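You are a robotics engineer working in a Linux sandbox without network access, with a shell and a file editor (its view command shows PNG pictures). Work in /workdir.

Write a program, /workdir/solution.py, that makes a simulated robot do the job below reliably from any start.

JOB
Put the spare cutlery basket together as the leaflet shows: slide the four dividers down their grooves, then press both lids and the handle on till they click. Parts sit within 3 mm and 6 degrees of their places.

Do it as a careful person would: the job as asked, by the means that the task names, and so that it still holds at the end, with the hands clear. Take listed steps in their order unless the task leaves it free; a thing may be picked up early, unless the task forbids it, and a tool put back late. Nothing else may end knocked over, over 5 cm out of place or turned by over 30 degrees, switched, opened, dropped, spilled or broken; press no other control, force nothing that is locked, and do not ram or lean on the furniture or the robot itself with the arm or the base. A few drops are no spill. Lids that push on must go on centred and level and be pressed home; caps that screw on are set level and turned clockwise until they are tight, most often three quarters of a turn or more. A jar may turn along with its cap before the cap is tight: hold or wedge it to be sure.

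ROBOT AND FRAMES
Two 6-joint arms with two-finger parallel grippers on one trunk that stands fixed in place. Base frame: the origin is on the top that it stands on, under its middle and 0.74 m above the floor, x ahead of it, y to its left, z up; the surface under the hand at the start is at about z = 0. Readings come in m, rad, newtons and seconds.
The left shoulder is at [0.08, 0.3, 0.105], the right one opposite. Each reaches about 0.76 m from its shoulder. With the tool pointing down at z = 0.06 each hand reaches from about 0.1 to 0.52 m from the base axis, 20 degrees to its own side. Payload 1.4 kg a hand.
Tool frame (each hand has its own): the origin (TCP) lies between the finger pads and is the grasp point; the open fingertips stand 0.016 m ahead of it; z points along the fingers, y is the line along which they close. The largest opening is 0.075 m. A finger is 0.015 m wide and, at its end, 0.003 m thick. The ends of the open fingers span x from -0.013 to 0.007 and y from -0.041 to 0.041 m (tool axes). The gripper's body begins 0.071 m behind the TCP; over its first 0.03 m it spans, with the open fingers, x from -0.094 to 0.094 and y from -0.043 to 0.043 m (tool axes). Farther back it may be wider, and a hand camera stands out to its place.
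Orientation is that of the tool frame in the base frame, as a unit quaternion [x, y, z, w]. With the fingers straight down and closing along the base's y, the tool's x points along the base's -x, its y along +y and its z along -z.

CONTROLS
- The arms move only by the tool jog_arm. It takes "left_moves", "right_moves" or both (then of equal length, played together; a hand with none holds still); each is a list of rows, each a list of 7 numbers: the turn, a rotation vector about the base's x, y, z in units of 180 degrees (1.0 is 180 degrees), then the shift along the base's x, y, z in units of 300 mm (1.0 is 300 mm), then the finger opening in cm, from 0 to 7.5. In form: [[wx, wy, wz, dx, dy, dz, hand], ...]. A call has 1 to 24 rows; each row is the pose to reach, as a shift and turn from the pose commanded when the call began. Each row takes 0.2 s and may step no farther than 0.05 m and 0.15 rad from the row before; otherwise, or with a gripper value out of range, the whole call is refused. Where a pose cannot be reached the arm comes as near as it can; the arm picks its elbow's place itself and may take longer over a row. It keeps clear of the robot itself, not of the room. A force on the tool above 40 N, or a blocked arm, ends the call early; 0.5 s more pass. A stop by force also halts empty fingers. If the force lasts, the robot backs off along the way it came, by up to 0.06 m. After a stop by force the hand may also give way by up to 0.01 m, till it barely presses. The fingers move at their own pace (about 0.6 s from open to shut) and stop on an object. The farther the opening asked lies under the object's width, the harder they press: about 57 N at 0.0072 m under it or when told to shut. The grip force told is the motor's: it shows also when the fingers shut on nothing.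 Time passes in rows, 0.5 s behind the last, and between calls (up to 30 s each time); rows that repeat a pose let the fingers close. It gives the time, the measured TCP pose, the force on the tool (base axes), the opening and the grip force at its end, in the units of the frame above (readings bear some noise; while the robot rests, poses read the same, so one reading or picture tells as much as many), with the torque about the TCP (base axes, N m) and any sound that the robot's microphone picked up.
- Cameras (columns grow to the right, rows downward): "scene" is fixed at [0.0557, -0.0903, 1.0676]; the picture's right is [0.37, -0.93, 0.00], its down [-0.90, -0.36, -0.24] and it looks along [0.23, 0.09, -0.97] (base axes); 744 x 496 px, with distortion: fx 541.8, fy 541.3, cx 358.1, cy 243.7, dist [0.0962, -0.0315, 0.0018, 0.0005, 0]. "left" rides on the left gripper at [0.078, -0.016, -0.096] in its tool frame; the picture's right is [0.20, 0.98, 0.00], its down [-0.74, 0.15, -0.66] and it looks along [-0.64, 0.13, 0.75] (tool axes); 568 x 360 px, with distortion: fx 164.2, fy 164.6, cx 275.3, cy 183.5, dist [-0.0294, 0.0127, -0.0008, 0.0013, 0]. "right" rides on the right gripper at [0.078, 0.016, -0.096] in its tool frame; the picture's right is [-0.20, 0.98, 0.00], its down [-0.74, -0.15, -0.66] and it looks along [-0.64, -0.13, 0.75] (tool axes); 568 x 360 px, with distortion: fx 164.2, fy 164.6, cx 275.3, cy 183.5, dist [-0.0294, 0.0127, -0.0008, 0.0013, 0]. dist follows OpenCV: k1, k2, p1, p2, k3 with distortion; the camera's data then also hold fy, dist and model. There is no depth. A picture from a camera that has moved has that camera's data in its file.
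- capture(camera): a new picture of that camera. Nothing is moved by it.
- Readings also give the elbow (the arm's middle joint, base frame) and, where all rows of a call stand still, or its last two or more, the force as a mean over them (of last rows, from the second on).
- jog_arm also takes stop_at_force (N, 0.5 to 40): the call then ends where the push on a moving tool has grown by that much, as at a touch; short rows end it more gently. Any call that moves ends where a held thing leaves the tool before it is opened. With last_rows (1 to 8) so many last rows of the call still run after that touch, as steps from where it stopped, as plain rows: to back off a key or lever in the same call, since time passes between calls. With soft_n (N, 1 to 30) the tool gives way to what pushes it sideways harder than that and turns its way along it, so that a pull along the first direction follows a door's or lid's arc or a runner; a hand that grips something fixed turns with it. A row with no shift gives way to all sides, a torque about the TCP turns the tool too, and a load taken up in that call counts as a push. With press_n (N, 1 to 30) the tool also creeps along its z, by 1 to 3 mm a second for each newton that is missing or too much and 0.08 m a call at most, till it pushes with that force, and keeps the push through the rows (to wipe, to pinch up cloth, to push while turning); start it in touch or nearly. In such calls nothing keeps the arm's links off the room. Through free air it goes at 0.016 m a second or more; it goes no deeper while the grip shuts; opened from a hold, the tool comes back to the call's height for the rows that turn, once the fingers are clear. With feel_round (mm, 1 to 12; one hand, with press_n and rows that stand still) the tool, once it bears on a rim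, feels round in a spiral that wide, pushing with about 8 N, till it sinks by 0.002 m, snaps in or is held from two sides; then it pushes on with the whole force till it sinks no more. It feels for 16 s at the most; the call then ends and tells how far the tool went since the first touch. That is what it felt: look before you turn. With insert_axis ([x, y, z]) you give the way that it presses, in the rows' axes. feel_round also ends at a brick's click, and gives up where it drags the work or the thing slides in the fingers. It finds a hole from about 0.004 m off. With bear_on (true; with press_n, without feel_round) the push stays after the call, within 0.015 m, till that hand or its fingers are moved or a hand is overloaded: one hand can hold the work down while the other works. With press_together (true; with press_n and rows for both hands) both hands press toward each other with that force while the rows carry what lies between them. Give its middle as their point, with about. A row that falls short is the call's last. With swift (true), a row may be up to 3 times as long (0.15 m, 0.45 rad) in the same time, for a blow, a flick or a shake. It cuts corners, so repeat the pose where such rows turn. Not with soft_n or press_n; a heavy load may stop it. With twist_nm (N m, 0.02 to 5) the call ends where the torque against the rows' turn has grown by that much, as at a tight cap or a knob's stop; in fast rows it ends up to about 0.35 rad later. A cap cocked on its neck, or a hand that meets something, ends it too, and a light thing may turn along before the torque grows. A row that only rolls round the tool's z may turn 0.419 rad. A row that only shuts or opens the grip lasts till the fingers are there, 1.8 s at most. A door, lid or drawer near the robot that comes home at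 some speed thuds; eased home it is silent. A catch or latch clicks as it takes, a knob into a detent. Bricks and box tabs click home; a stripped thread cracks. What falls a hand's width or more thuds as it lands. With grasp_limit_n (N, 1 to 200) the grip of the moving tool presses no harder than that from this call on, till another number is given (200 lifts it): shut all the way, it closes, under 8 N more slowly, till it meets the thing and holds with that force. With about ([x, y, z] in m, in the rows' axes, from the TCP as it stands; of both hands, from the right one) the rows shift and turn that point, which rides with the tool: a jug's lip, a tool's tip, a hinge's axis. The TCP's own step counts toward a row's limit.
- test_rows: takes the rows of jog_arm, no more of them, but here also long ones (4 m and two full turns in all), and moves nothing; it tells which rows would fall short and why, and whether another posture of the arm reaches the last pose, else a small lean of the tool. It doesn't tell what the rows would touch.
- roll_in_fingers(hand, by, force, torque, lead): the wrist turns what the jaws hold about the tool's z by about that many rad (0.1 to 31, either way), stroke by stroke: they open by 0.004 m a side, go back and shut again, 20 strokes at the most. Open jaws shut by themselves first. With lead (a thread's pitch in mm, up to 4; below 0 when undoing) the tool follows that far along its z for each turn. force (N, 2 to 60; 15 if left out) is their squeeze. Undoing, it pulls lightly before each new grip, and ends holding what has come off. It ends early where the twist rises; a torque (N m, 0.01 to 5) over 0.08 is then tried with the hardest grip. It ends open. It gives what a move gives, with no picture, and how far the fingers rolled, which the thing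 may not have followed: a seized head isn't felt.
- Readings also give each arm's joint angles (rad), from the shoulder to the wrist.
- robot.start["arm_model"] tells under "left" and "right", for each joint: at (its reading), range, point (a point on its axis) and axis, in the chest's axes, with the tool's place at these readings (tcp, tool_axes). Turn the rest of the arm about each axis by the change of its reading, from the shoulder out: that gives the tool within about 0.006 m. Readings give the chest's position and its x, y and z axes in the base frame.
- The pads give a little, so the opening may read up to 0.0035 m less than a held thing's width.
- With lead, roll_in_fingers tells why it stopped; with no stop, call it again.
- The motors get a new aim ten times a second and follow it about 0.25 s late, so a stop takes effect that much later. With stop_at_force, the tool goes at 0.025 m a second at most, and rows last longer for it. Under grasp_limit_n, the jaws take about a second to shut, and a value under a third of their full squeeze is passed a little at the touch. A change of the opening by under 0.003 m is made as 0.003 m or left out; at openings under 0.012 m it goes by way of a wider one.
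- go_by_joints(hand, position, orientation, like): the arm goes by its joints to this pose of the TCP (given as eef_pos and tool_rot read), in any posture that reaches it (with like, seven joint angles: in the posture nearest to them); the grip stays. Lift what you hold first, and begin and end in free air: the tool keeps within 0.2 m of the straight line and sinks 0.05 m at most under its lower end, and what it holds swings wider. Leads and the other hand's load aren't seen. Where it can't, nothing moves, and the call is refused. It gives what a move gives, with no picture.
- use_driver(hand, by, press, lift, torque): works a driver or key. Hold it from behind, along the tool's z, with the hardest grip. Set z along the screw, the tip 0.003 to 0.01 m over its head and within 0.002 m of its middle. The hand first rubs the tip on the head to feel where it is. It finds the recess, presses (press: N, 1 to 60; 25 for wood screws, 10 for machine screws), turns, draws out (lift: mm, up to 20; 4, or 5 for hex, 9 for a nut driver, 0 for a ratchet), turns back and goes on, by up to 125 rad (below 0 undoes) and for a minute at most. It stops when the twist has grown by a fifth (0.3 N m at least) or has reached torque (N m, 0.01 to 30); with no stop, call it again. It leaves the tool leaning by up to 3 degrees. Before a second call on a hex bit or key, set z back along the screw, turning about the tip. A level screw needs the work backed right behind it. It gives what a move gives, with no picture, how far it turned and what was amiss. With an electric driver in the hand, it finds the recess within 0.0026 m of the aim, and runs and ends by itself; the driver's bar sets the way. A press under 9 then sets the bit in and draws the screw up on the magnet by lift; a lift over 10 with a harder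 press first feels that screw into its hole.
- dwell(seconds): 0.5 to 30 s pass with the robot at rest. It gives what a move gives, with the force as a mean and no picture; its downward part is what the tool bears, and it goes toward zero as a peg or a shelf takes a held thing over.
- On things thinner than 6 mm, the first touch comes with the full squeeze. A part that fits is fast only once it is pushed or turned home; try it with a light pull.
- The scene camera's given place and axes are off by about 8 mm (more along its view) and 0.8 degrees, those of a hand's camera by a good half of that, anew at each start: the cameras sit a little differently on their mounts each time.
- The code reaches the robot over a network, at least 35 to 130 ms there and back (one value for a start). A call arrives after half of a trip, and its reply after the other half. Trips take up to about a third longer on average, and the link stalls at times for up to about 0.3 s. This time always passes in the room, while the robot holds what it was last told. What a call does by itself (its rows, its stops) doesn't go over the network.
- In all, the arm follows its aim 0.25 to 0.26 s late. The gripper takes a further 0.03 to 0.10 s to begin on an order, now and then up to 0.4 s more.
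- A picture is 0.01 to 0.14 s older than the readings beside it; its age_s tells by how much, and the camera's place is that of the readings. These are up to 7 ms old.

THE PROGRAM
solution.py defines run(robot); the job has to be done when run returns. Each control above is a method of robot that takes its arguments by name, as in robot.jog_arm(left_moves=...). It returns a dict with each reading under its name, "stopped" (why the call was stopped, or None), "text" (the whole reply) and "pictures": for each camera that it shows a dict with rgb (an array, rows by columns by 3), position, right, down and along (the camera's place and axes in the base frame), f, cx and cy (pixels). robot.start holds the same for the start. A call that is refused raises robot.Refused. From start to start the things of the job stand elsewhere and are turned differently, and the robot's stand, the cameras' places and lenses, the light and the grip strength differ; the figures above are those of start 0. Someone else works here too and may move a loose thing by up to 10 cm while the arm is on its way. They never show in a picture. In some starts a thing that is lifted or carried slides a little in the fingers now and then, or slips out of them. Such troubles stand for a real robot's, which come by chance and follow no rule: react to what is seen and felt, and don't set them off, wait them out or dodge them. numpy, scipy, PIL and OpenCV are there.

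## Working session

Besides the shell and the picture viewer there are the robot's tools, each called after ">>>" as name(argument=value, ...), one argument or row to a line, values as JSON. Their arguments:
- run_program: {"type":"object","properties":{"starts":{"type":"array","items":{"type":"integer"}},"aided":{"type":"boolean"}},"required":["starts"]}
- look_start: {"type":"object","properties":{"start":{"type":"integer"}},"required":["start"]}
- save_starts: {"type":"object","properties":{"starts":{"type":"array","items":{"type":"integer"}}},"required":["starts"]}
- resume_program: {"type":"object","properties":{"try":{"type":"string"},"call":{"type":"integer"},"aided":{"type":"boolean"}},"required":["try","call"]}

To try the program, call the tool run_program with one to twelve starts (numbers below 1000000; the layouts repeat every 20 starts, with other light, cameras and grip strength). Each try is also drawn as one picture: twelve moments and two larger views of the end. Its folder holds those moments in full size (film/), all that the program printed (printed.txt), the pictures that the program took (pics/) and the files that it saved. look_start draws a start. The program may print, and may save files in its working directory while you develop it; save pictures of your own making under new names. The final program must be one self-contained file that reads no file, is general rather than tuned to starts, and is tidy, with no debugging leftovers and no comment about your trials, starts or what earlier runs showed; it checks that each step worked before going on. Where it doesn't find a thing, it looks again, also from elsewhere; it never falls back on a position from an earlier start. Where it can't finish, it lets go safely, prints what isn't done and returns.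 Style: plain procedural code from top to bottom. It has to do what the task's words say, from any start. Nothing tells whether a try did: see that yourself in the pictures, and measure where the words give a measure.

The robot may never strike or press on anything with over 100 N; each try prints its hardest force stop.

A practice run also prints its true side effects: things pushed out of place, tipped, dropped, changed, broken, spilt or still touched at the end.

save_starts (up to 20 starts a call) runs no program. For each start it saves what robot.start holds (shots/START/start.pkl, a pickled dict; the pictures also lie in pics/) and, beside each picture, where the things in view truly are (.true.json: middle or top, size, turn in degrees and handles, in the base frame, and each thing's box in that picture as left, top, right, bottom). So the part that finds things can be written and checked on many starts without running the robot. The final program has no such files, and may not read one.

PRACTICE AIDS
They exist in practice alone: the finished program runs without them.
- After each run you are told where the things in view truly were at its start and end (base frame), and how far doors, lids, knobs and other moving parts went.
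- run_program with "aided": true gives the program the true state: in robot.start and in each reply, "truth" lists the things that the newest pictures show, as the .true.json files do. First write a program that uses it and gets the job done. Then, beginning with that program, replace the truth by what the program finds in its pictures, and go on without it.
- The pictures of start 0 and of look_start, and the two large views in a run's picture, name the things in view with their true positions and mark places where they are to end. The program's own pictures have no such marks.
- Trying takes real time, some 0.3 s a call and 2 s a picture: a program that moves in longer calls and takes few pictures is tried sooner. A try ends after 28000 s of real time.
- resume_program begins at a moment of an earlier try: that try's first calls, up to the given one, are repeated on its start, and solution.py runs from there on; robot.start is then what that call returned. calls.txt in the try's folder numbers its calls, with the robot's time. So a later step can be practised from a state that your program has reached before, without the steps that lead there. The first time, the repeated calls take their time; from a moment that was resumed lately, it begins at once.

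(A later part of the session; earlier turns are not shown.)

```bash
cd /workdir && ls && wc -l src/*.py && cat build.sh final.sh && cat src/e_job.py
```

```text
F1.pkl
F2.pkl
F3.pkl
T0.pkl
T1.pkl
T2.pkl
T3.pkl
T4.pkl
T5.pkl
T6.pkl
T7.pkl
basin.py
body.py
build.sh
camutil.py
dev.py
devlib.py
drops.pkl
final.sh
fing0.py
fing1.py
fing2.py
fing3.py
fing4.py
fit0.py
fit1.py
fit2.py
fit3.py
fitp.py
fr.py
inhand.py
kin.py
log.txt
mkdrops.py
mkset.py
models.py
o2.txt
o3.txt
ov.py
ov2.py
pairs.pkl
pairs2.pkl
pfit.py
pics
pnp0.py
prof.py
reach.py
rect1.py
rect2.py
runs
set1.pkl
sh2.py
sheet.py
shots
solution.py
src
src_012
src_016
src_017
src_020
start0
stats.py
t1.py
t10.py
t11.py
t12.py
t13.py
t14.py
t15.py
t16.py
t17.py
t18.py
t2.py
t3.py
t4.py
t5.py
t6.py
t7.py
t8.py
t9.py
tint.py
tmount.py
toff.py
v
vis.py
w1.pkl
zoom.py
  186 src/a_shapes.py
  364 src/b_see.py
  343 src/c_belief.py
  158 src/d_move.py
   79 src/e_exp.py
  404 src/e_job.py
   26 src/y_drop.py
   31 src/y_move.py
   55 src/z_dev.py
 1646 total
#!/bin/sh
cd /workdir/src && cat a_shapes.py b_see.py c_belief.py d_move.py "$@" > ../solution.py
#!/bin/sh
cd /workdir/src && cat a_shapes.py b_see.py c_belief.py d_move.py e_job.py | grep -v '#DEV$' > ../solution.py

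# ---------------------------------------------------------------- taking hold of the parts

def pinches(places, yaws, leans, width, opening, tips=True):
    """Holds with the TCP, or else the very fingertips, at these places on a part; the part is that wide there."""
    return [dict(pose=tool_at(*place, yaw, lean) @ at(3 * tips, 0, -14 * tips), lean=lean, width=width, opening=opening,
                 tips=tips, points=hand_points(opening)) for place in places for yaw in yaws for lean in leans]


STEEP, SLANT, ALL_ROUND = range(10, 41, 3), range(46, 56, 3), range(-180, 180, 10)
# For each kind of part: the hand that fits it and how hard that squeezes; the holds for fitting it, and spare ones for
# shifting it; the ways in which it rests on the board; its poses on the seat while it is lined up and while it
# enters; how low and how near its feet then have to be.
DIVIDER = dict(
    hand="left", squeeze=25, lean=25,
    holds=pinches([(0, 0, 69)], [-90], STEEP, 49, 66, False) + pinches([(0, 0, 60)], [-90], SLANT, 49, 66),
    spares=pinches([(0, 0, z) for z in (15, 39, 63)], (-90, 90), ALL_ROUND, 49, 66)
    + pinches([(x, 0, z) for x in (-12, 0, 12) for z in (14, 39, 64)], (0, 180), ALL_ROUND, 4, 18),
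    rests=[at(0, 39, 2, roll=90), at(0, -39, 2, roll=-90), at()],
    above=at(z=96), entry=[[at(z=89.5)], [at(z=84), at(z=79), at(z=73), at(z=64)]],
    feet=[(-24, 0, 0), (24, 0, 0)], entered=70, play=4)
LID = dict(
    hand="right", squeeze=200, lean=15,
    holds=pinches([(0, 0, 30.5)], [90], STEEP, 5, 30, False),
    spares=pinches([(0, 0, 15)], (-90, 90), ALL_ROUND, 5, 30)
    + pinches([(0, y, 7) for y in (-70, 0, 70)], (-90, 90), ALL_ROUND, 54, 70),
    rests=[at()],
    above=at(y=2.5, z=20, roll=2),
    entry=[[at(y=2.5, z=13, roll=2)],
           [at(y=2.5, z=9.5, roll=2), at(y=2.5, z=6, roll=2), at(y=-2.5, z=6, roll=2), at(y=-0.3, z=6, roll=2)],
           [at(y=-0.5, z=3, roll=1), at(y=-1), at(-2, -2, yaw=1), at(2, -2, yaw=-1)]],
    feet=[(0, -97, 0), (0, 97, 0)], entered=4.6, play=4)
HANDLE = dict(
    hand="left", squeeze=200, lean=28,
    holds=pinches([(0, 40, 93)], [-90], STEEP, 18, 45, False) + pinches([(0, 113.5, 62)], (0, 180), SLANT, 12, 36),
    spares=pinches([(0, 0, 89)], (-90, 90), ALL_ROUND, 18, 45)
    + pinches([(0, y, z) for y in (-113.5, 113.5) for z in (40, 62)], (0, 180), ALL_ROUND, 12, 36),
    rests=[at(-50, 0, 9.1, pitch=90), at(50, 0, 9.1, pitch=-90)],
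    above=at(z=34), entry=[[at(z=26.5)], [at(z=21), at(z=17), at(z=12), at(z=6)]],
    feet=[(0, -113, 0), (0, 113, 0)], entered=15, play=9)
KINDS = {**dict.fromkeys(DIVIDERS, DIVIDER), **dict.fromkeys(LIDS, LID), "handle": HANDLE}


class Setback(Exception):
    """A step didn't come off; the part is looked at and taken anew."""


def backed(hold, tool, way):
    """The tool drawn back from a hold: along its fingers if they hold by their tips, else upwards."""
    return tool @ at(z=-way) if hold["tips"] else raised(tool, way)


def room_for(w, name, hand, hold, T):
    """The joints' room for a hold on the part at T. None if the hand can't get there, or would touch something."""
    tools = [backed(hold, T @ hold["pose"], way) for way in (0, 12, 25)]
    ends = apply(w["est"]["shell"] @ tools[0], [(0, 0, 0), (0, 0, -0.18)]) - w["arms"][hand]["points"][0]
    if tools[0][2, 2] > -0.55 or hold["tips"] and np.linalg.norm(ends[:, :2], axis=1).min() < 0.185:
        return None
    if clearance(w, np.vstack([apply(tool, hold["points"]) for tool in tools]), name, T) < -0.3:
        return None
    room = min(joints_to(w, hand, tool)[1] for tool in tools[::2])
    return min(room, 0.15) if room > (0.02 if hold["tips"] else -0.3) else None


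def choose_hold(w, name, T):
    """The hold for fitting a part that lies at T. Gives the hold, if any, and T or its like turned half round."""
    kind, tried = KINDS[name], [(-1, None, T)]
    hand, entered = kind["hand"], raised(SEATS[name], min(kind["entered"], 64))
    for lying in (T, T @ at(yaw=180)):
        for hold in kind["holds"]:
            here = room_for(w, name, hand, hold, lying)
            there = None if here is None else room_for(w, name, hand, hold, entered)
            if there is not None and there > 0:
                facing = -SIDE[hand] * (lying @ hold["pose"])[1, 2]
                merit = there + 0.4 * here + 0.1 * facing - 0.003 * abs(hold["lean"] - kind["lean"]) - 0.4 * hold["tips"]
                tried.append((merit, hold, lying))
    return max(tried, key=lambda t: t[0])[1:]


def free_places(w, name):
    """Poses on the board where the part has room and the fitting hand can take it."""
    side, points = SIDE[KINDS[name]["hand"]], scatter(SHAPES[name])[0]
    for rest in KINDS[name]["rests"]:
        for x, y in ((102, 240), (-30, 240), (140, 30), (-30, 330), (50, 270), (140, -60)):
            for yaw in (0, 180, 30, -150, -30, 150, 60, -120, -60, 120, 90, -90):
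                T = at(x, side * y, 0, yaw) @ rest
                lying = apply(T, points)
                on_board = np.all(np.abs(lying[:, :2] / MM - [70, 0]) < [155, 425])
                if on_board and clearance(w, lying + [0, 0, 7 * MM], name) > 6 and choose_hold(w, name, T)[0]:
                    yield T


def spot(w, name, hand, *doubts, least=-1):
    """Looks at a part; if it fits poorly, but better than `least`, it is sought with each of these doubts.
    True if it is plainly seen."""
    view = snap(w, hand)
    fits = match(w, view)
    quality = fits[name][0] * (fits[name][1] > 150) if fits else 0
    for unsure, cov in doubts:
        if least < quality < SURE:
            quality = refit(w, view, name, quality, unsure, cov)
    if quality < GOOD + 0.05: print("UNSEEN", name, quality) #DEV
    return quality > GOOD + 0.05


def lose(w, name, reason):
    """The part's pose is no longer known."""
    if w["parent"][name] != "shell":
        hand_over(w, name, "shell", 0)
    w["lost"].add(name)
    raise Setback(reason)


def locate(w, name):
    """Looks for a lost part from two sides: round its last place first, then all along the board. True if found."""
    last = np.clip(millimetres(where(w, name))[:2], (0, -330), (140, 330))
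    for x, y in [last] + sorted(((70, y) for y in range(-330, 331, 110)), key=lambda place: abs(place[1] - last[1])):
        hand = KINDS[name]["hand"] if abs(y) < 130 else "left" if y > 0 else "right"
        park(w, OTHER[hand])
        views = []
        for yaw in (100, 35):
            travel(w, hand, at(x, y, 0, -SIDE[hand] * yaw) @ tool_at(-55, 0, 205, 0, 0), 75, margin=70)
            view = snap(w, hand)
            if match(w, view) or find_kit(w, view):
                view["camera"] = where(w, hand) @ w["arms"][hand]["mount"]
                view["like"] = likeness(view, in_camera(w, view, w["est"])[0], SHAPES[name][0]["stuff"])
                views.append(view)
        if views and views[-1] is view and search(w, views, name, np.array([x, y]) * MM):
            print("FOUND", name, truth_of(w, name)) #DEV
            return True
        print("NOT FOUND", name) #DEV
    return False


def holder(w, name):
    """The hand that holds the part, if it still does."""
    hand = w["parent"][name]
    if abs(1000 * w["reading"][hand + "_finger_gap"] - w["hold"]["width"]) > 3:
        lose(w, name, "it slipped out of the fingers")
    return hand


def check(w, name, watched=False):
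    """Looks at a part in the fingers, and finds it again if it has slid; the other hand may look too."""
    hand = holder(w, name)
    seen = spot(w, name, hand, (name, spread(1.5, 2)), (name, spread(6, 9)))
    return spot(w, name, OTHER[hand], (hand, np.eye(6) * (0.6 * DEG) ** 2)) and seen if watched else seen


def fetch(w, name, hand, hold):
    """Closes in on a part, looking on the way, and grips it."""
    print(' ', name, 'hold', hand, fmt(six_of(hold["pose"])), hold["lean"], hold["width"]) #DEV
    park(w, OTHER[hand])
    if not travel(w, hand, backed(hold, where(w, name) @ hold["pose"], 50), hold["opening"]):
        raise Setback("the hand couldn't get to it")
    for way in (22, 0, 0):
        if not spot(w, name, hand, (name, spread((3, 3, 0.5), 3)), least=0.55):
            go(w, hand, backed(hold, where(w, hand), 22))
            lose(w, name, "it isn't where it was")
        aim(w, hand, backed(hold, where(w, name) @ hold["pose"], way))
    if abs(grip(w, hand, 0, grasp_limit_n=KINDS[name]["squeeze"]) - hold["width"]) > 3:
        grip(w, hand, hold["opening"])
        go(w, hand, backed(hold, where(w, hand), 30))
        lose(w, name, "the fingers missed it")
    hand_over(w, name, hand, spread((1, 0.7, 0.5), 1))
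    # The pads square the part up and centre it.
    tool, across = where(w, hand, name), hold["pose"][:3, 1]
    tool[:3, :3] = turn(np.cross(tool[:3, 1], across)) @ tool[:3, :3]
    tool[:3, 3] -= across * ((tool[:3, 3] - hold["pose"][:3, 3]) @ across)
    w["est"][name], w["hold"] = inv(tool), hold
    check(w, name)


def steer(w, name, goal):
    """Brings the held part to a pose. False if it has caught on something on the way down."""
    hand = holder(w, name)
    aim(w, hand, goal @ where(w, hand, name))
    return millimetres(where(w, name))[2] < millimetres(goal)[2] + 6.3


def carry(w, name, goal):
    """Lifts the held part clear of everything and brings it over a goal."""
    def high(tool):
        return overhead(w, tool, apply(w["est"][name], CORNERS[name]), 9)

    hand = holder(w, name)
    go(w, hand, raised(where(w, hand), 32), step=12)
    check(w, name)
    start, end = high(where(w, hand)), high(goal @ where(w, hand, name))
    middle = high(halfway(w, hand, start, end))
    go(w, hand, start, high(halfway(w, hand, start, middle)), middle)
    check(w, name)
    end = high(goal @ where(w, hand, name))
    go(w, hand, high(halfway(w, hand, middle, end)), end)
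    check(w, name)


def let_go(w, name):
    hand, hold = w["parent"][name], w["hold"]
    hand_over(w, name, "shell", spread(0.5, 0.5))
    grip(w, hand, hold["width"] + 11 if name in DIVIDERS else hold["opening"])
    go(w, hand, backed(hold, where(w, hand), 30))


def set_down(w, name, goal):
    """Puts the held part on the board."""
    carry(w, name, goal)
    for z in (30, 8, 4):
        steer(w, name, raised(goal, z))
        check(w, name)
    steer(w, name, goal)
    let_go(w, name)


def shift(w, name):
    """Takes a part that lies awkwardly by whatever can be reached, and lays it where it can be taken for fitting."""
    holds = [(room, hand, hold) for hand in HANDS for hold in KINDS[name]["spares"]
             if (room := room_for(w, name, hand, hold, where(w, name))) is not None]
    print('  spares', len(holds)) #DEV
    for goal in free_places(w, name) if holds else []:
        both = [(min(here, there) - 0.1 * (where(w, name) @ hold["pose"])[2, 2], hand, hold) for here, hand, hold in holds
                if (there := room_for(w, name, hand, hold, goal)) is not None]
        if both:
            print('SHIFT', name, fmt(six_of(goal)), len(both)) #DEV
            fetch(w, name, *max(both, key=lambda t: t[0])[1:])
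            return set_down(w, name, goal)
    lose(w, name, "it lies where it can't be taken")


def put_away(w, name):
    """Gets a part that couldn't be fitted out of the fingers, onto the board."""
    hand = holder(w, name)
    for goal in free_places(w, name):
        if room_for(w, name, hand, w["hold"], goal) is not None:
            return set_down(w, name, goal)
    set_down(w, name, at(140, 0))


# ---------------------------------------------------------------- the job

def survey(w):
    """Raises both hands and looks for the kit, from further places if need be."""
    for hand in HANDS:
        x, y, _ = millimetres(w["arms"][hand]["command"])
        drive(w, hand, [tool_at(x, y, 145, 0, 8), tool_at(x, y, 200, 0, 25)])
    for x, y, z, yaw in ((300, 200, 230, 55), (260, 130, 250, 35), (330, 260, 230, 75)):
        for hand in HANDS:
            drive(w, hand, [tool_at(x, SIDE[hand] * y, z, -SIDE[hand] * yaw, 30)])
        for hand in HANDS:
            if find_kit(w, snap(w, hand)):
                look(w, OTHER[hand])
                return True
    return False


def feet(name, T):
    return apply(T, np.array(KINDS[name]["feet"]) * MM) / MM


def is_within(w, name, height, play):
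    """Whether the part stands upright with its feet that near (mm) to their seat."""
    T = inv(SEATS[name]) @ where(w, name)
    off = min((feet(name, T @ at(yaw=yaw)) - KINDS[name]["feet"] for yaw in (0, 180)), key=np.linalg.norm)
    return T[2, 2] > 0.97 and off[:, 2].max() < height and np.abs(off[:, :2]).max() < play


def has_entered(w, name, margin=0):
    return is_within(w, name, KINDS[name]["entered"] - margin, KINDS[name]["play"])


def line_up(w, name, goal):
    """Looks and corrects until the held part's feet are where the goal has them. False if it isn't seen."""
    for _ in range(9):
        if not check(w, name, name == "handle"):
            return False
        if np.abs((feet(name, where(w, name)) - feet(name, goal)) * [1, 0.7, 0.4]).max() < 0.7:
            break
        steer(w, name, goal)
    return True


def lower_in(w, name, seat):
    """Lines the held part up over a seat and lowers it in. True if it is seen to have entered."""
    kind = KINDS[name]
    steer(w, name, seat @ kind["above"])
    check(w, name, name == "handle")
    for stage in kind["entry"][:-1]:
        if all(steer(w, name, seat @ T) for T in stage) and not line_up(w, name, seat @ stage[-1]):
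            return False
    for T in kind["entry"][-1]:
        if not steer(w, name, seat @ T) or has_entered(w, name, 1):
            break
    return check(w, name, name == "handle") and has_entered(w, name)


def enter(w, name):
    """Gets the held part into its seat; where it catches on the rim, it is lifted and tried a little aside."""
    if name == "handle":
        travel(w, "right", tool_at(-55, -125, 140, 48, 35), 0)
    for x, y in ((0, 0), (0, 0), (0.8, 0), (-0.8, 0), (0, 1), (0, -1)):
        if lower_in(w, name, SEATS[name] @ at(x, y)):
            return
        print("CAUGHT", name, (feet(name, where(w, name)) - feet(name, SEATS[name])).round(1).tolist()) #DEV
        hand = holder(w, name)
        go(w, hand, raised(where(w, hand), max(0, 98 - millimetres(where(w, name))[2])), step=8)
    put_away(w, name)
    lose(w, name, "it wouldn't go in")


def slide_home(w, name):
    """Slides a held divider down its grooves as far as the fingers can follow, and lets it run on."""
    hand = holder(w, name)
    for z in (54, 40):
        goal = raised(SEATS[name], z)
        if clearance(w, apply(goal @ where(w, hand, name), w["hold"]["points"])) > 2:
            steer(w, name, goal)
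    let_go(w, name)
    assume(w, name, SEATS[name], spread((0.5, 0.5, 2), 0.5))


def push_home(w, name):
    """Pushes a divider that sticks in its grooves down with the shut fingers."""
    hand, tool = KINDS[name]["hand"], tool_at(0, 0, 78, -90, 12) @ at(z=-16)
    park(w, OTHER[hand])
    travel(w, hand, raised(SEATS[name], millimetres(where(w, name))[2] + 20) @ tool, 0)
    for z in (10, 2):
        look(w, hand)
        aim(w, hand, raised(SEATS[name], millimetres(where(w, name))[2] + z) @ tool)
    aim(w, hand, SEATS[name] @ tool, 3, stop_at_force=15)
    go(w, hand, raised(where(w, hand), 45), opening=30)
    assume(w, name, SEATS[name], spread((0.5, 0.5, 2), 0.5))


def press_home(w, name, snaps):
    """Presses a held lid or the handle on, harder and harder until it clicks."""
    hand, seat = holder(w, name), SEATS[name]
    goal = seat @ where(w, hand, name)
    for force in (6, 11, 16, 21, 26, 30, 34, 38):
        aim(w, hand, goal, force, seat[:3, 3])
        if w["snaps"] > snaps:
            break
    aim(w, hand, goal, 1)
    doubt(w, hand, np.eye(6) * (0.3 * DEG) ** 2)
    check(w, name)
    print(' ', name, 'snaps', w["snaps"] - snaps, force) #DEV
    let_go(w, name)


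def bring_home(w, name, snaps):
    """One attempt at a part, from wherever it is."""
    hand = KINDS[name]["hand"]
    if name in DIVIDERS and has_entered(w, name):
        push_home(w, name)
    else:
        hold, lying = choose_hold(w, name, where(w, name))
        if hold is None:
            return shift(w, name)
        if not np.allclose(lying, where(w, name)):
            assume(w, name, lying, spread(2, 1))
        inside = has_entered(w, name)
        fetch(w, name, hand, hold)
        if not inside:
            carry(w, name, SEATS[name])
            enter(w, name)
        if name in DIVIDERS:
            slide_home(w, name)
        elif hold["tips"]:
            return let_go(w, name)
        else:
            press_home(w, name, snaps)
    if not spot(w, name, hand, (name, spread((0.5, 0.5, 15 if name in DIVIDERS else 2), 0.5))):
        lose(w, name, "it isn't seen on its seat")
    print(' ', name, 'home', fmt(six_of(where(w, name))), truth_of(w, name)) #DEV


def fit(w, name):
    """Puts one part in its place, starting anew after a setback. True once it is seen there and has clicked."""
    snaps = w["snaps"]
    for _ in range(8):
        try:
            if name not in w["lost"]:
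                bring_home(w, name, snaps)
            elif not locate(w, name):
                print(f"{name}: it is nowhere to be seen")
                return False
        except Setback as setback:
            print(f"{name}: {setback}")
        if name in resting(w) and is_within(w, name, 2.5, 2.5) and (name in DIVIDERS or w["snaps"] > snaps):
            doubt(w, "board", spread((0.4, 0.4, 0), (0, 0, 0.1)))
            return True
    return False


def run(robot):
    w = new_world(robot)
    if not survey(w):
        print("The kit wasn't found; nothing is done.")
        return
    for name in PARTS:
        if not fit(w, name):
            print("Not done:", ", ".join(PARTS[PARTS.index(name):]))
            break
    for hand in HANDS[::-1]:
        park(w, hand)
```

```bash
cd /workdir && cat src/a_shapes.py src/d_move.py
```

```text
import cv2
import numpy as np
from scipy.spatial.transform import Rotation

np.seterr(divide="ignore", invalid="ignore")
RANDOM = np.random.default_rng(0)
MM, DEG = 0.001, np.pi / 180
HANDS = ("left", "right")


# ---------------------------------------------------------------- poses

def pose(p=(0, 0, 0), rot=None):
    T = np.eye(4)
    T[:3, 3] = p
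    if rot is not None:
        T[:3, :3] = rot
    return T


def turn(w):
    return Rotation.from_rotvec(w).as_matrix()


def rotvec(R):
    return Rotation.from_matrix(R).as_rotvec()


def at(x=0, y=0, z=0, yaw=0, pitch=0, roll=0):
    """A pose from millimetres and degrees about z, y and x."""
    return pose(np.array([x, y, z]) * MM, Rotation.from_euler("ZYX", [yaw, pitch, roll], degrees=True).as_matrix())


def inv(T):
    return pose(-T[:3, :3].T @ T[:3, 3], T[:3, :3].T)


def nudge(T, d):
    """T shifted by d[:3] and turned by d[3:], both in its own axes."""
    return T @ pose(d[:3], turn(d[3:]))


def offset(A, B):
    """The nudge that takes pose A to pose B."""
    D = inv(A) @ B
    return np.r_[D[:3, 3], rotvec(D[:3, :3])]


def apply(T, X):
    return np.asarray(X, float) @ T[:3, :3].T + T[:3, 3]


def adjoint(T):
    R = T[:3, :3]
    return np.block([[R, np.cross(T[:3, 3], R.T).T], [np.zeros((3, 3)), R]])


def spread(shift, angle):
    """The covariance of a nudge, from deviations in millimetres and degrees."""
    return np.diag(np.r_[np.broadcast_to(shift, 3) * MM, np.broadcast_to(angle, 3) * DEG] ** 2)


# ---------------------------------------------------------------- the shapes of the kit (mm)

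GREY, TEAL, BLACK, WOOD, WHITE, SLATE, GREEN, FLOOR, SHADE, INNER, SHADOW = range(1, 12)
COLOURS = np.float32([(190, 175, 160), (130, 121, 115), (22, 36, 28), (28, 20, 10), (200, 165, 115),
                      (215, 203, 193), (105, 100, 98), (47, 72, 65), (115, 110, 108), (30, 24, 20), (105, 98, 92),
                      (85, 68, 35)])


def box(stuff, x, y, z, holes=None, cuts=()):
    """A block. holes: (axis, edges, edges) of a lattice through it; cuts: (normal, point) of bevels."""
    lo, hi = np.sort(np.array([x, y, z], float), axis=1).T * MM
    corners = np.array([[(lo, hi)[(n >> k) & 1][k] for k in range(3)] for n in range(8)])
    if holes:
        holes = (holes[0], np.float32(holes[1]) * MM, np.float32(holes[2]) * MM)
    cuts = [(np.array(n) / np.linalg.norm(n), np.array(p) * MM) for n, p in cuts]
    return dict(stuff=stuff, lo=lo, hi=hi, corners=corners, holes=holes, cuts=cuts)


def taper(stuff, z, one, other):
    """A block that goes from one rectangle (x0, x1, y0, y1) at z[0] to another at z[1]."""
    both, cuts = np.array([one, other], float), []
    for k in range(4):
        normal, point = np.zeros(3), np.array([0, 0, z[0]], float)
        normal[k // 2], normal[2], point[k // 2] = 1, (one[k] - other[k]) / (z[1] - z[0]), one[k]
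        cuts.append((normal if k % 2 else -normal, point))
    return box(stuff, (both[:, 0].min(), both[:, 1].max()), (both[:, 2].min(), both[:, 3].max()), z, cuts=cuts)


def lattice(first, last, count, bar):
    """Edges of `count` holes between two limits, parted by bars."""
    lines = np.linspace(first, last, count + 1)
    return np.r_[first, np.ravel(lines[1:-1, None] + [-bar / 2, bar / 2]), last]


def shell_shape():
    rows, columns = lattice(12, 82, 4, 2.1), lattice(-97, 97, 15, 2)
    blocks = [box(INNER, (-2, 2), (-102, 102), (0, 90), (0, columns, lattice(9, 85, 4, 2.1))),
              box(FLOOR, (-53, 53), (-102, 102), (3.8, 4),
                  (2, lattice(-54.1, 54.1, 15, 3.05), lattice(-103.4, 103.4, 29, 3.05))),
              box(SHADE, (-53, 53), (-102, 102), (0, 3.7))]
    for s in (-1, 1):
        blocks += [box(GREY, (s * 56, s * 53), (-105, 105), (0, 90), (0, columns, rows)),
                   box(GREY, (-53, 53), (s * 105, s * 102), (0, 90), (1, lattice(-45, 45, 7, 2), rows)),
                   box(GREY, (-11.5, 11.5), (s * 105, s * 122), (63.6, 90),
                       (2, [-8.35, 8.35], sorted([s * 108.2, s * 118.8])))]
        blocks += [box(TEAL, x, (y + e * 2.5, y + e * 5.6), (4, 82), cuts=[((0, -e * 6, 2.1), (0, y + e * 2.5, 76))])
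                   for x in ((s * 2, s * 7), (s * 48, s * 53)) for y in (-36, 36) for e in (-1, 1)]
    return blocks


def board_shape():
    blocks = []
    for s in (-1, 1):
        blocks.append(box(BLACK, (-64.4, 64.4), (s * 105.5, s * 113.4), (0, 13.8)))
        blocks += [box(BLACK, (e * 56.5, e * 64.4), (s * 75.3, s * 105.5), (0, 13.8)) for e in (-1, 1)]
        blocks += [box(BLACK, (22.4, 77.6), (y + s * 2.3, y + s * 9.4), (0, 21.6)) for y in (200, 255, 310, 365)]
        blocks.append(box(BLACK, (127.1, 162.9), (240 + s * 99.3, 240 + s * 127.5), (0, 15.5)))
    return blocks + [box(WOOD, (-90, 230), (-430, 430), (-22, 0))]


def divider_shape():
    return [box(WHITE, (-24.9, 24.9), (-2, 2), (0, 78), (1, lattice(-18.6, 18.6, 4, 1.55), lattice(8.4, 71.5, 5, 1.6))),
            box(WHITE, (-14.1, 14.1), (-2.05, 2.05), (60.6, 71.5))]


def lid_shape():
    blocks = [box(SLATE, (-27.3, 27.3), (-103.7, 103.7), (7, 11.5),
                  (2, lattice(-22.95, 22.95, 2, 4.15), lattice(-100.5, 100.5, 13, 3.65))),
              box(SLATE, (-3, 3), (-15.3, 15.3), (11.5, 24.5))]
    for y in (-96.7, 96.7):
        plug = np.array([-24.4, 24.4, y - 4.1, y + 4.1])
        blocks += [box(SLATE, plug[:2], plug[2:], (1.6, 7)), taper(SLATE, (0, 1.6), plug + [1.6, -1.6, 1.6, -1.6], plug)]
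    return blocks


def handle_shape():
    blocks = [box(GREEN, (-x, x), (y - half, y + half), z,
                  cuts=[((a, 1.01 * b, 0), (a * (x - 1.9), y + b * half, 0)) for a in (-1, 1) for b in (-1, 1)])
              for y in (-113.5, 113.5) for x, half, z in ((8.1, 5.4, (0, 23)), (9, 6.1, (23, 88.7)))]
    ys = np.linspace(-113.5, 113.5, 11)
    zs = 101.6 - 12.4 * (ys / 113.5) ** 2
    for y0, y1, z0, z1 in zip(ys, ys[1:], zs, zs[1:]):
        up = np.array([0, z0 - z1, y1 - y0]) / np.hypot(z0 - z1, y1 - y0)
        blocks.append(box(GREEN, (-9.1, 9.1), (y0, y1), (min(z0, z1) - 12, max(z0, z1) + 1),
                          cuts=[(s * up + [0.97 * a, 0, 0], (6.7 * a, y0, z0 - 11 * (s < 0)))
                                for s in (1, -1) for a in (0, -1, 1)]))
    return blocks


# A finger from its tip back: z, its edge towards the camera, its far edge and its thickness.
FINGER = np.array([(15, 7.3, -3.9, 2.65), (0, 8.3, -17, 4.4), (-13, 8.4, -25.1, 6.7), (-32, 9.6, -38.9, 13.2),
                   (-50, 8.9, -43.2, 21.5), (-64, 10, -45, 24)])


def hand_shape(opening):
    blocks = [box(BLACK, (-45, 12), (-62, 62), (-200, -62)), box(BLACK, (12, 100), (-30, 30), (-125, -78))]
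    for s in (-1, 1):
        cuts = [(far, near, *sorted([s * opening / 2, s * (opening / 2 + thick)])) for z, near, far, thick in FINGER]
        blocks += [taper(BLACK, FINGER[k:k + 2, 0], cuts[k], cuts[k + 1]) for k in range(len(FINGER) - 1)]
    return blocks


def hand_points(opening):
    """Points all over a hand, for telling what it would touch."""
    z = np.linspace(-64, 15, 33)
    near, far, thick = (np.interp(z, FINGER[::-1, 0], FINGER[::-1, k]) for k in (1, 2, 3))
    fingers = [np.c_[far + a * (near - far), s * (opening / 2 + b * thick), z] * MM
               for a in np.linspace(0, 1, 6) for b in (0, 0.5, 1) for s in (-1, 1)]
    body = [np.stack(np.meshgrid(*np.linspace(lo, hi, 7).T), -1).reshape(-1, 3) * MM
            for lo, hi in (((-50, -53, -130), (50, 53, -66)), ((50, -36, -130), (106, 36, -72)), ((-80, -80, -230), (80, 80, -130)))]
    return np.vstack(fingers + body)


DIVIDERS = ["divider 1", "divider 2", "divider 3", "divider 4"]
LIDS = ["lid 1", "lid 2"]
PARTS = DIVIDERS + LIDS + ["handle"]
SHAPES = {"shell": shell_shape(), "board": board_shape(), "handle": handle_shape(),
          **dict.fromkeys(DIVIDERS, divider_shape()), **dict.fromkeys(LIDS, lid_shape())}
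CORNERS = {name: np.vstack([b["corners"] for b in blocks]) for name, blocks in SHAPES.items()}
LID_SHADOW = [box(SHADOW, (-25.5, 25.5), (-102, 102), (0.7, 0.8))]
# Where the kit's board keeps the parts, seen from the middle of the shell's foot.
STORED = dict(zip(PARTS, [at(50, y) for y in (365, 310, 255, 200)] + [at(35, -280), at(125, -280), at(145, 240)]))
SEATS = dict(zip(PARTS, [at(x, y, 4) for y in (36, -36) for x in (27.5, -27.5)]
                 + [at(-27.5, 0, 83.4), at(27.5, 0, 83.4), at(0, 0, 68)]))

# ---------------------------------------------------------------- moving and looking

OTHER = {"left": "right", "right": "left"}
SIDE = {"left": 1, "right": -1}
STIFFNESS = np.array([80, 80, 80, 10, 10, 10])  # of the joints, N m per rad


def tool_at(x, y, z, yaw, lean):
    """A tool that points down, turned by yaw, with its fingers leaning away from its camera."""
    return at(x, y, z, yaw, 180 - lean)


def raised(T, z):
    return at(z=z) @ T


def millimetres(T):
    return T[:3, 3] / MM


def posture(w, hand, goal):
    """The true joint angles for a tool pose in the shell's frame, from the present or else the usual posture."""
    arm = w["arms"][hand]
    q, room = joints_for(arm, w["est"]["shell"] @ goal, arm["q"] + w["est"][hand])
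    if room < 0:
        q, room = max((q, room), joints_for(arm, w["est"]["shell"] @ goal, arm["zero"]), key=lambda t: t[1])
    return q, room > -1


def joints_to(w, hand, goal):
    """The joint readings at which the tool truly has this pose, and their room to the limits."""
    (q, reached), limits = posture(w, hand, goal), w["arms"][hand]["range"]
    q = q - w["est"][hand]
    return q, np.minimum(q - limits[:, 0], limits[:, 1] - q).min() if reached else -1


def as_read(w, hand, goal):
    """What the robot will read when the tool truly has this pose."""
    arm, placed = w["arms"][hand], w["est"]["shell"] @ goal
    q, reached = posture(w, hand, goal)
    q = nearest_joints(arm, placed, q if reached else arm["q"])
    return forward(arm, q - w["est"][hand])[0] @ inv(forward(arm, q)[0]) @ placed


def halfway(w, hand, one, other):
    """The pose between two others, turned the way round that the wrist allows."""
    spin = rotvec(one[:3, :3].T @ other[:3, :3])
    angle = np.linalg.norm(spin) + 1e-9
    ways = [pose((one[:3, 3] + other[:3, 3]) / 2, one[:3, :3] @ turn(spin * share))
            for share in [0.5] + [0.5 - np.pi / angle] * int(angle > 1.2)]
    middle = (posture(w, hand, one)[0] + posture(w, hand, other)[0]) / 2
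    return min(ways, key=lambda T: np.linalg.norm(posture(w, hand, T)[0] - middle))


def drive(w, hand, goals, opening=None, step=25, **options):
    """Commands the tool in straight lines through poses as the robot reads them. False if it was stopped."""
    arm = w["arms"][hand]
    arm["opening"] = arm["opening"] if opening is None else opening
    path, T, q = [arm["command"]], arm["command"], arm["q"]
    for goal in goals:
        shift, spin = goal[:3, 3] - T[:3, 3], rotvec(goal[:3, :3] @ T[:3, :3].T)
        count = int(max(np.linalg.norm(shift) / (step * MM), np.linalg.norm(spin) / 0.09)) + 1
        for share in np.arange(1, count + 1) / count:
            q = nearest_joints(arm, pose(T[:3, 3] + share * shift, turn(share * spin) @ T[:3, :3]), q)
            last, jump = path[-1], offset(path[-1], forward(arm, q)[0])
            parts = int(max(np.linalg.norm(jump[:3]) / 0.045, np.linalg.norm(jump[3:]) / 0.12)) + 1
            path += [nudge(last, jump * k / parts) for k in range(1, parts + 1)]
        path.append(path[-1])
        T = goal
    path = path[1:] + [path[-1]]
    for first in range(0, len(path), 24):
        T, part = arm["command"], path[first:first + 24]
        rows = [[*rotvec(row[:3, :3] @ T[:3, :3].T) / np.pi, *(row[:3, 3] - T[:3, 3]) / 0.3,
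                 min(arm["opening"], 75) / 10] for row in part]
        try:
            reply = w["reading"] = w["robot"].jog_arm(**{hand + "_moves": rows}, **options)
        except w["robot"].Refused:
            return False
        listen(w, reply)
        arm["q"] = joints_for(arm, read_tool(reply, hand), np.array(reply[hand + "_joint angles"])[JOINTS])[0]
        if reply["stopped"] or "out of reach" in reply["text"]:
            arm["command"], arm["bias"] = read_tool(reply, hand), np.zeros(6)
            return False
        arm["command"] = part[-1]
    return True


def go(w, hand, *goals, **options):
    """A move through free air. False if the hand didn't get there."""
    arm = w["arms"][hand]
    arm["bias"] = np.zeros(6)
    done = drive(w, hand, [as_read(w, hand, goal) for goal in goals], **options)
    tool = read_tool(w["reading"], hand)
    # A hand that stands free far from its aim shows that the robot's command isn't the one sent.
    if np.linalg.norm(w["reading"][hand + "_contact_force"]) < 4 and np.linalg.norm(offset(tool, arm["command"])[:3]) > 0.008:
        arm["command"], done = tool, False
    return done


def aim(w, hand, goal, force=0, point=None, **options):
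    """A short, exact move that makes up for the joints' friction. With a force, the soft joints are
    wound up so that the tool, held up at this pose, presses straight down on the point."""
    arm = w["arms"][hand]
    q = joints_to(w, hand, goal)[0]
    push = goal[:3, :3].T @ [0, 0, -force]
    lever = np.zeros(3) if point is None else apply(inv(goal), point)
    wound = forward(arm, q)[1].T @ np.r_[push, np.cross(lever, push)] / STIFFNESS
    done = drive(w, hand, [forward(arm, q + arm["bias"] + wound)[0]], **{"step": 10, **options})
    if not force:
        arm["bias"] = np.clip(arm["bias"] + 0.7 * (q - arm["q"]), -0.02, 0.02)
    return done


def grip(w, hand, opening, **options):
    drive(w, hand, [w["arms"][hand]["command"]], opening=opening, **options)
    return 1000 * w["reading"][hand + "_finger_gap"]


def clearance(w, points, name=None, T=None):
    """How far (up to 10 mm) these points keep from the table, the leaflet behind the board and the things at rest,
    with the named part at T or else gone."""
    least = min(10 * MM, points[:, 2].min() + 22 * MM, 245 * MM - (points @ [1, 0, -0.3]).max())
    for other, place in [(n, where(w, n)) for n in resting(w) if n != name] + [(name, T)] * int(T is not None):
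        lo, hi = np.array([(b["lo"], b["hi"]) for b in SHAPES[other]]).swapaxes(0, 1)
        X = apply(inv(place), points)
        X = X[np.maximum(lo.min(0) - X, X - hi.max(0)).max(1) < least, None]
        least = np.maximum(lo - X, X - hi).max(2).min(initial=least)
    return least / MM


def overhead(w, tool, points, margin):
    """The tool's pose, raised if need be so that the points on it are higher than everything at rest."""
    top = max(apply(where(w, name), CORNERS[name])[:, 2].max() for name in resting(w))
    return raised(tool, max(0, (top - apply(tool, points)[:, 2].min()) / MM + margin))


def travel(w, hand, goal, opening, margin=17):
    """Moves the empty hand up to a height that clears the kit, across and down. False if it can't get there."""
    start, end = (overhead(w, T, hand_points(75), margin) for T in (where(w, hand), goal))
    go(w, hand, start)
    if not go(w, hand, halfway(w, hand, start, end), end, opening=opening):
        go(w, hand, end)
    miss = offset(where(w, hand), end)
    arrived = np.linalg.norm(miss[:3]) < 25 * MM and np.linalg.norm(miss[3:]) < 30 * DEG
    if arrived and end[2, 3] > goal[2, 3] and not go(w, hand, goal):
        go(w, hand, goal)
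    return arrived


def park(w, hand):
    goal = tool_at(0, SIDE[hand] * 310, 180, -SIDE[hand] * 60, 30)
    if np.linalg.norm(millimetres(where(w, hand)) - millimetres(goal)) > 40:
        travel(w, hand, goal, 75)


def look(w, hand):
    return match(w, snap(w, hand))
```

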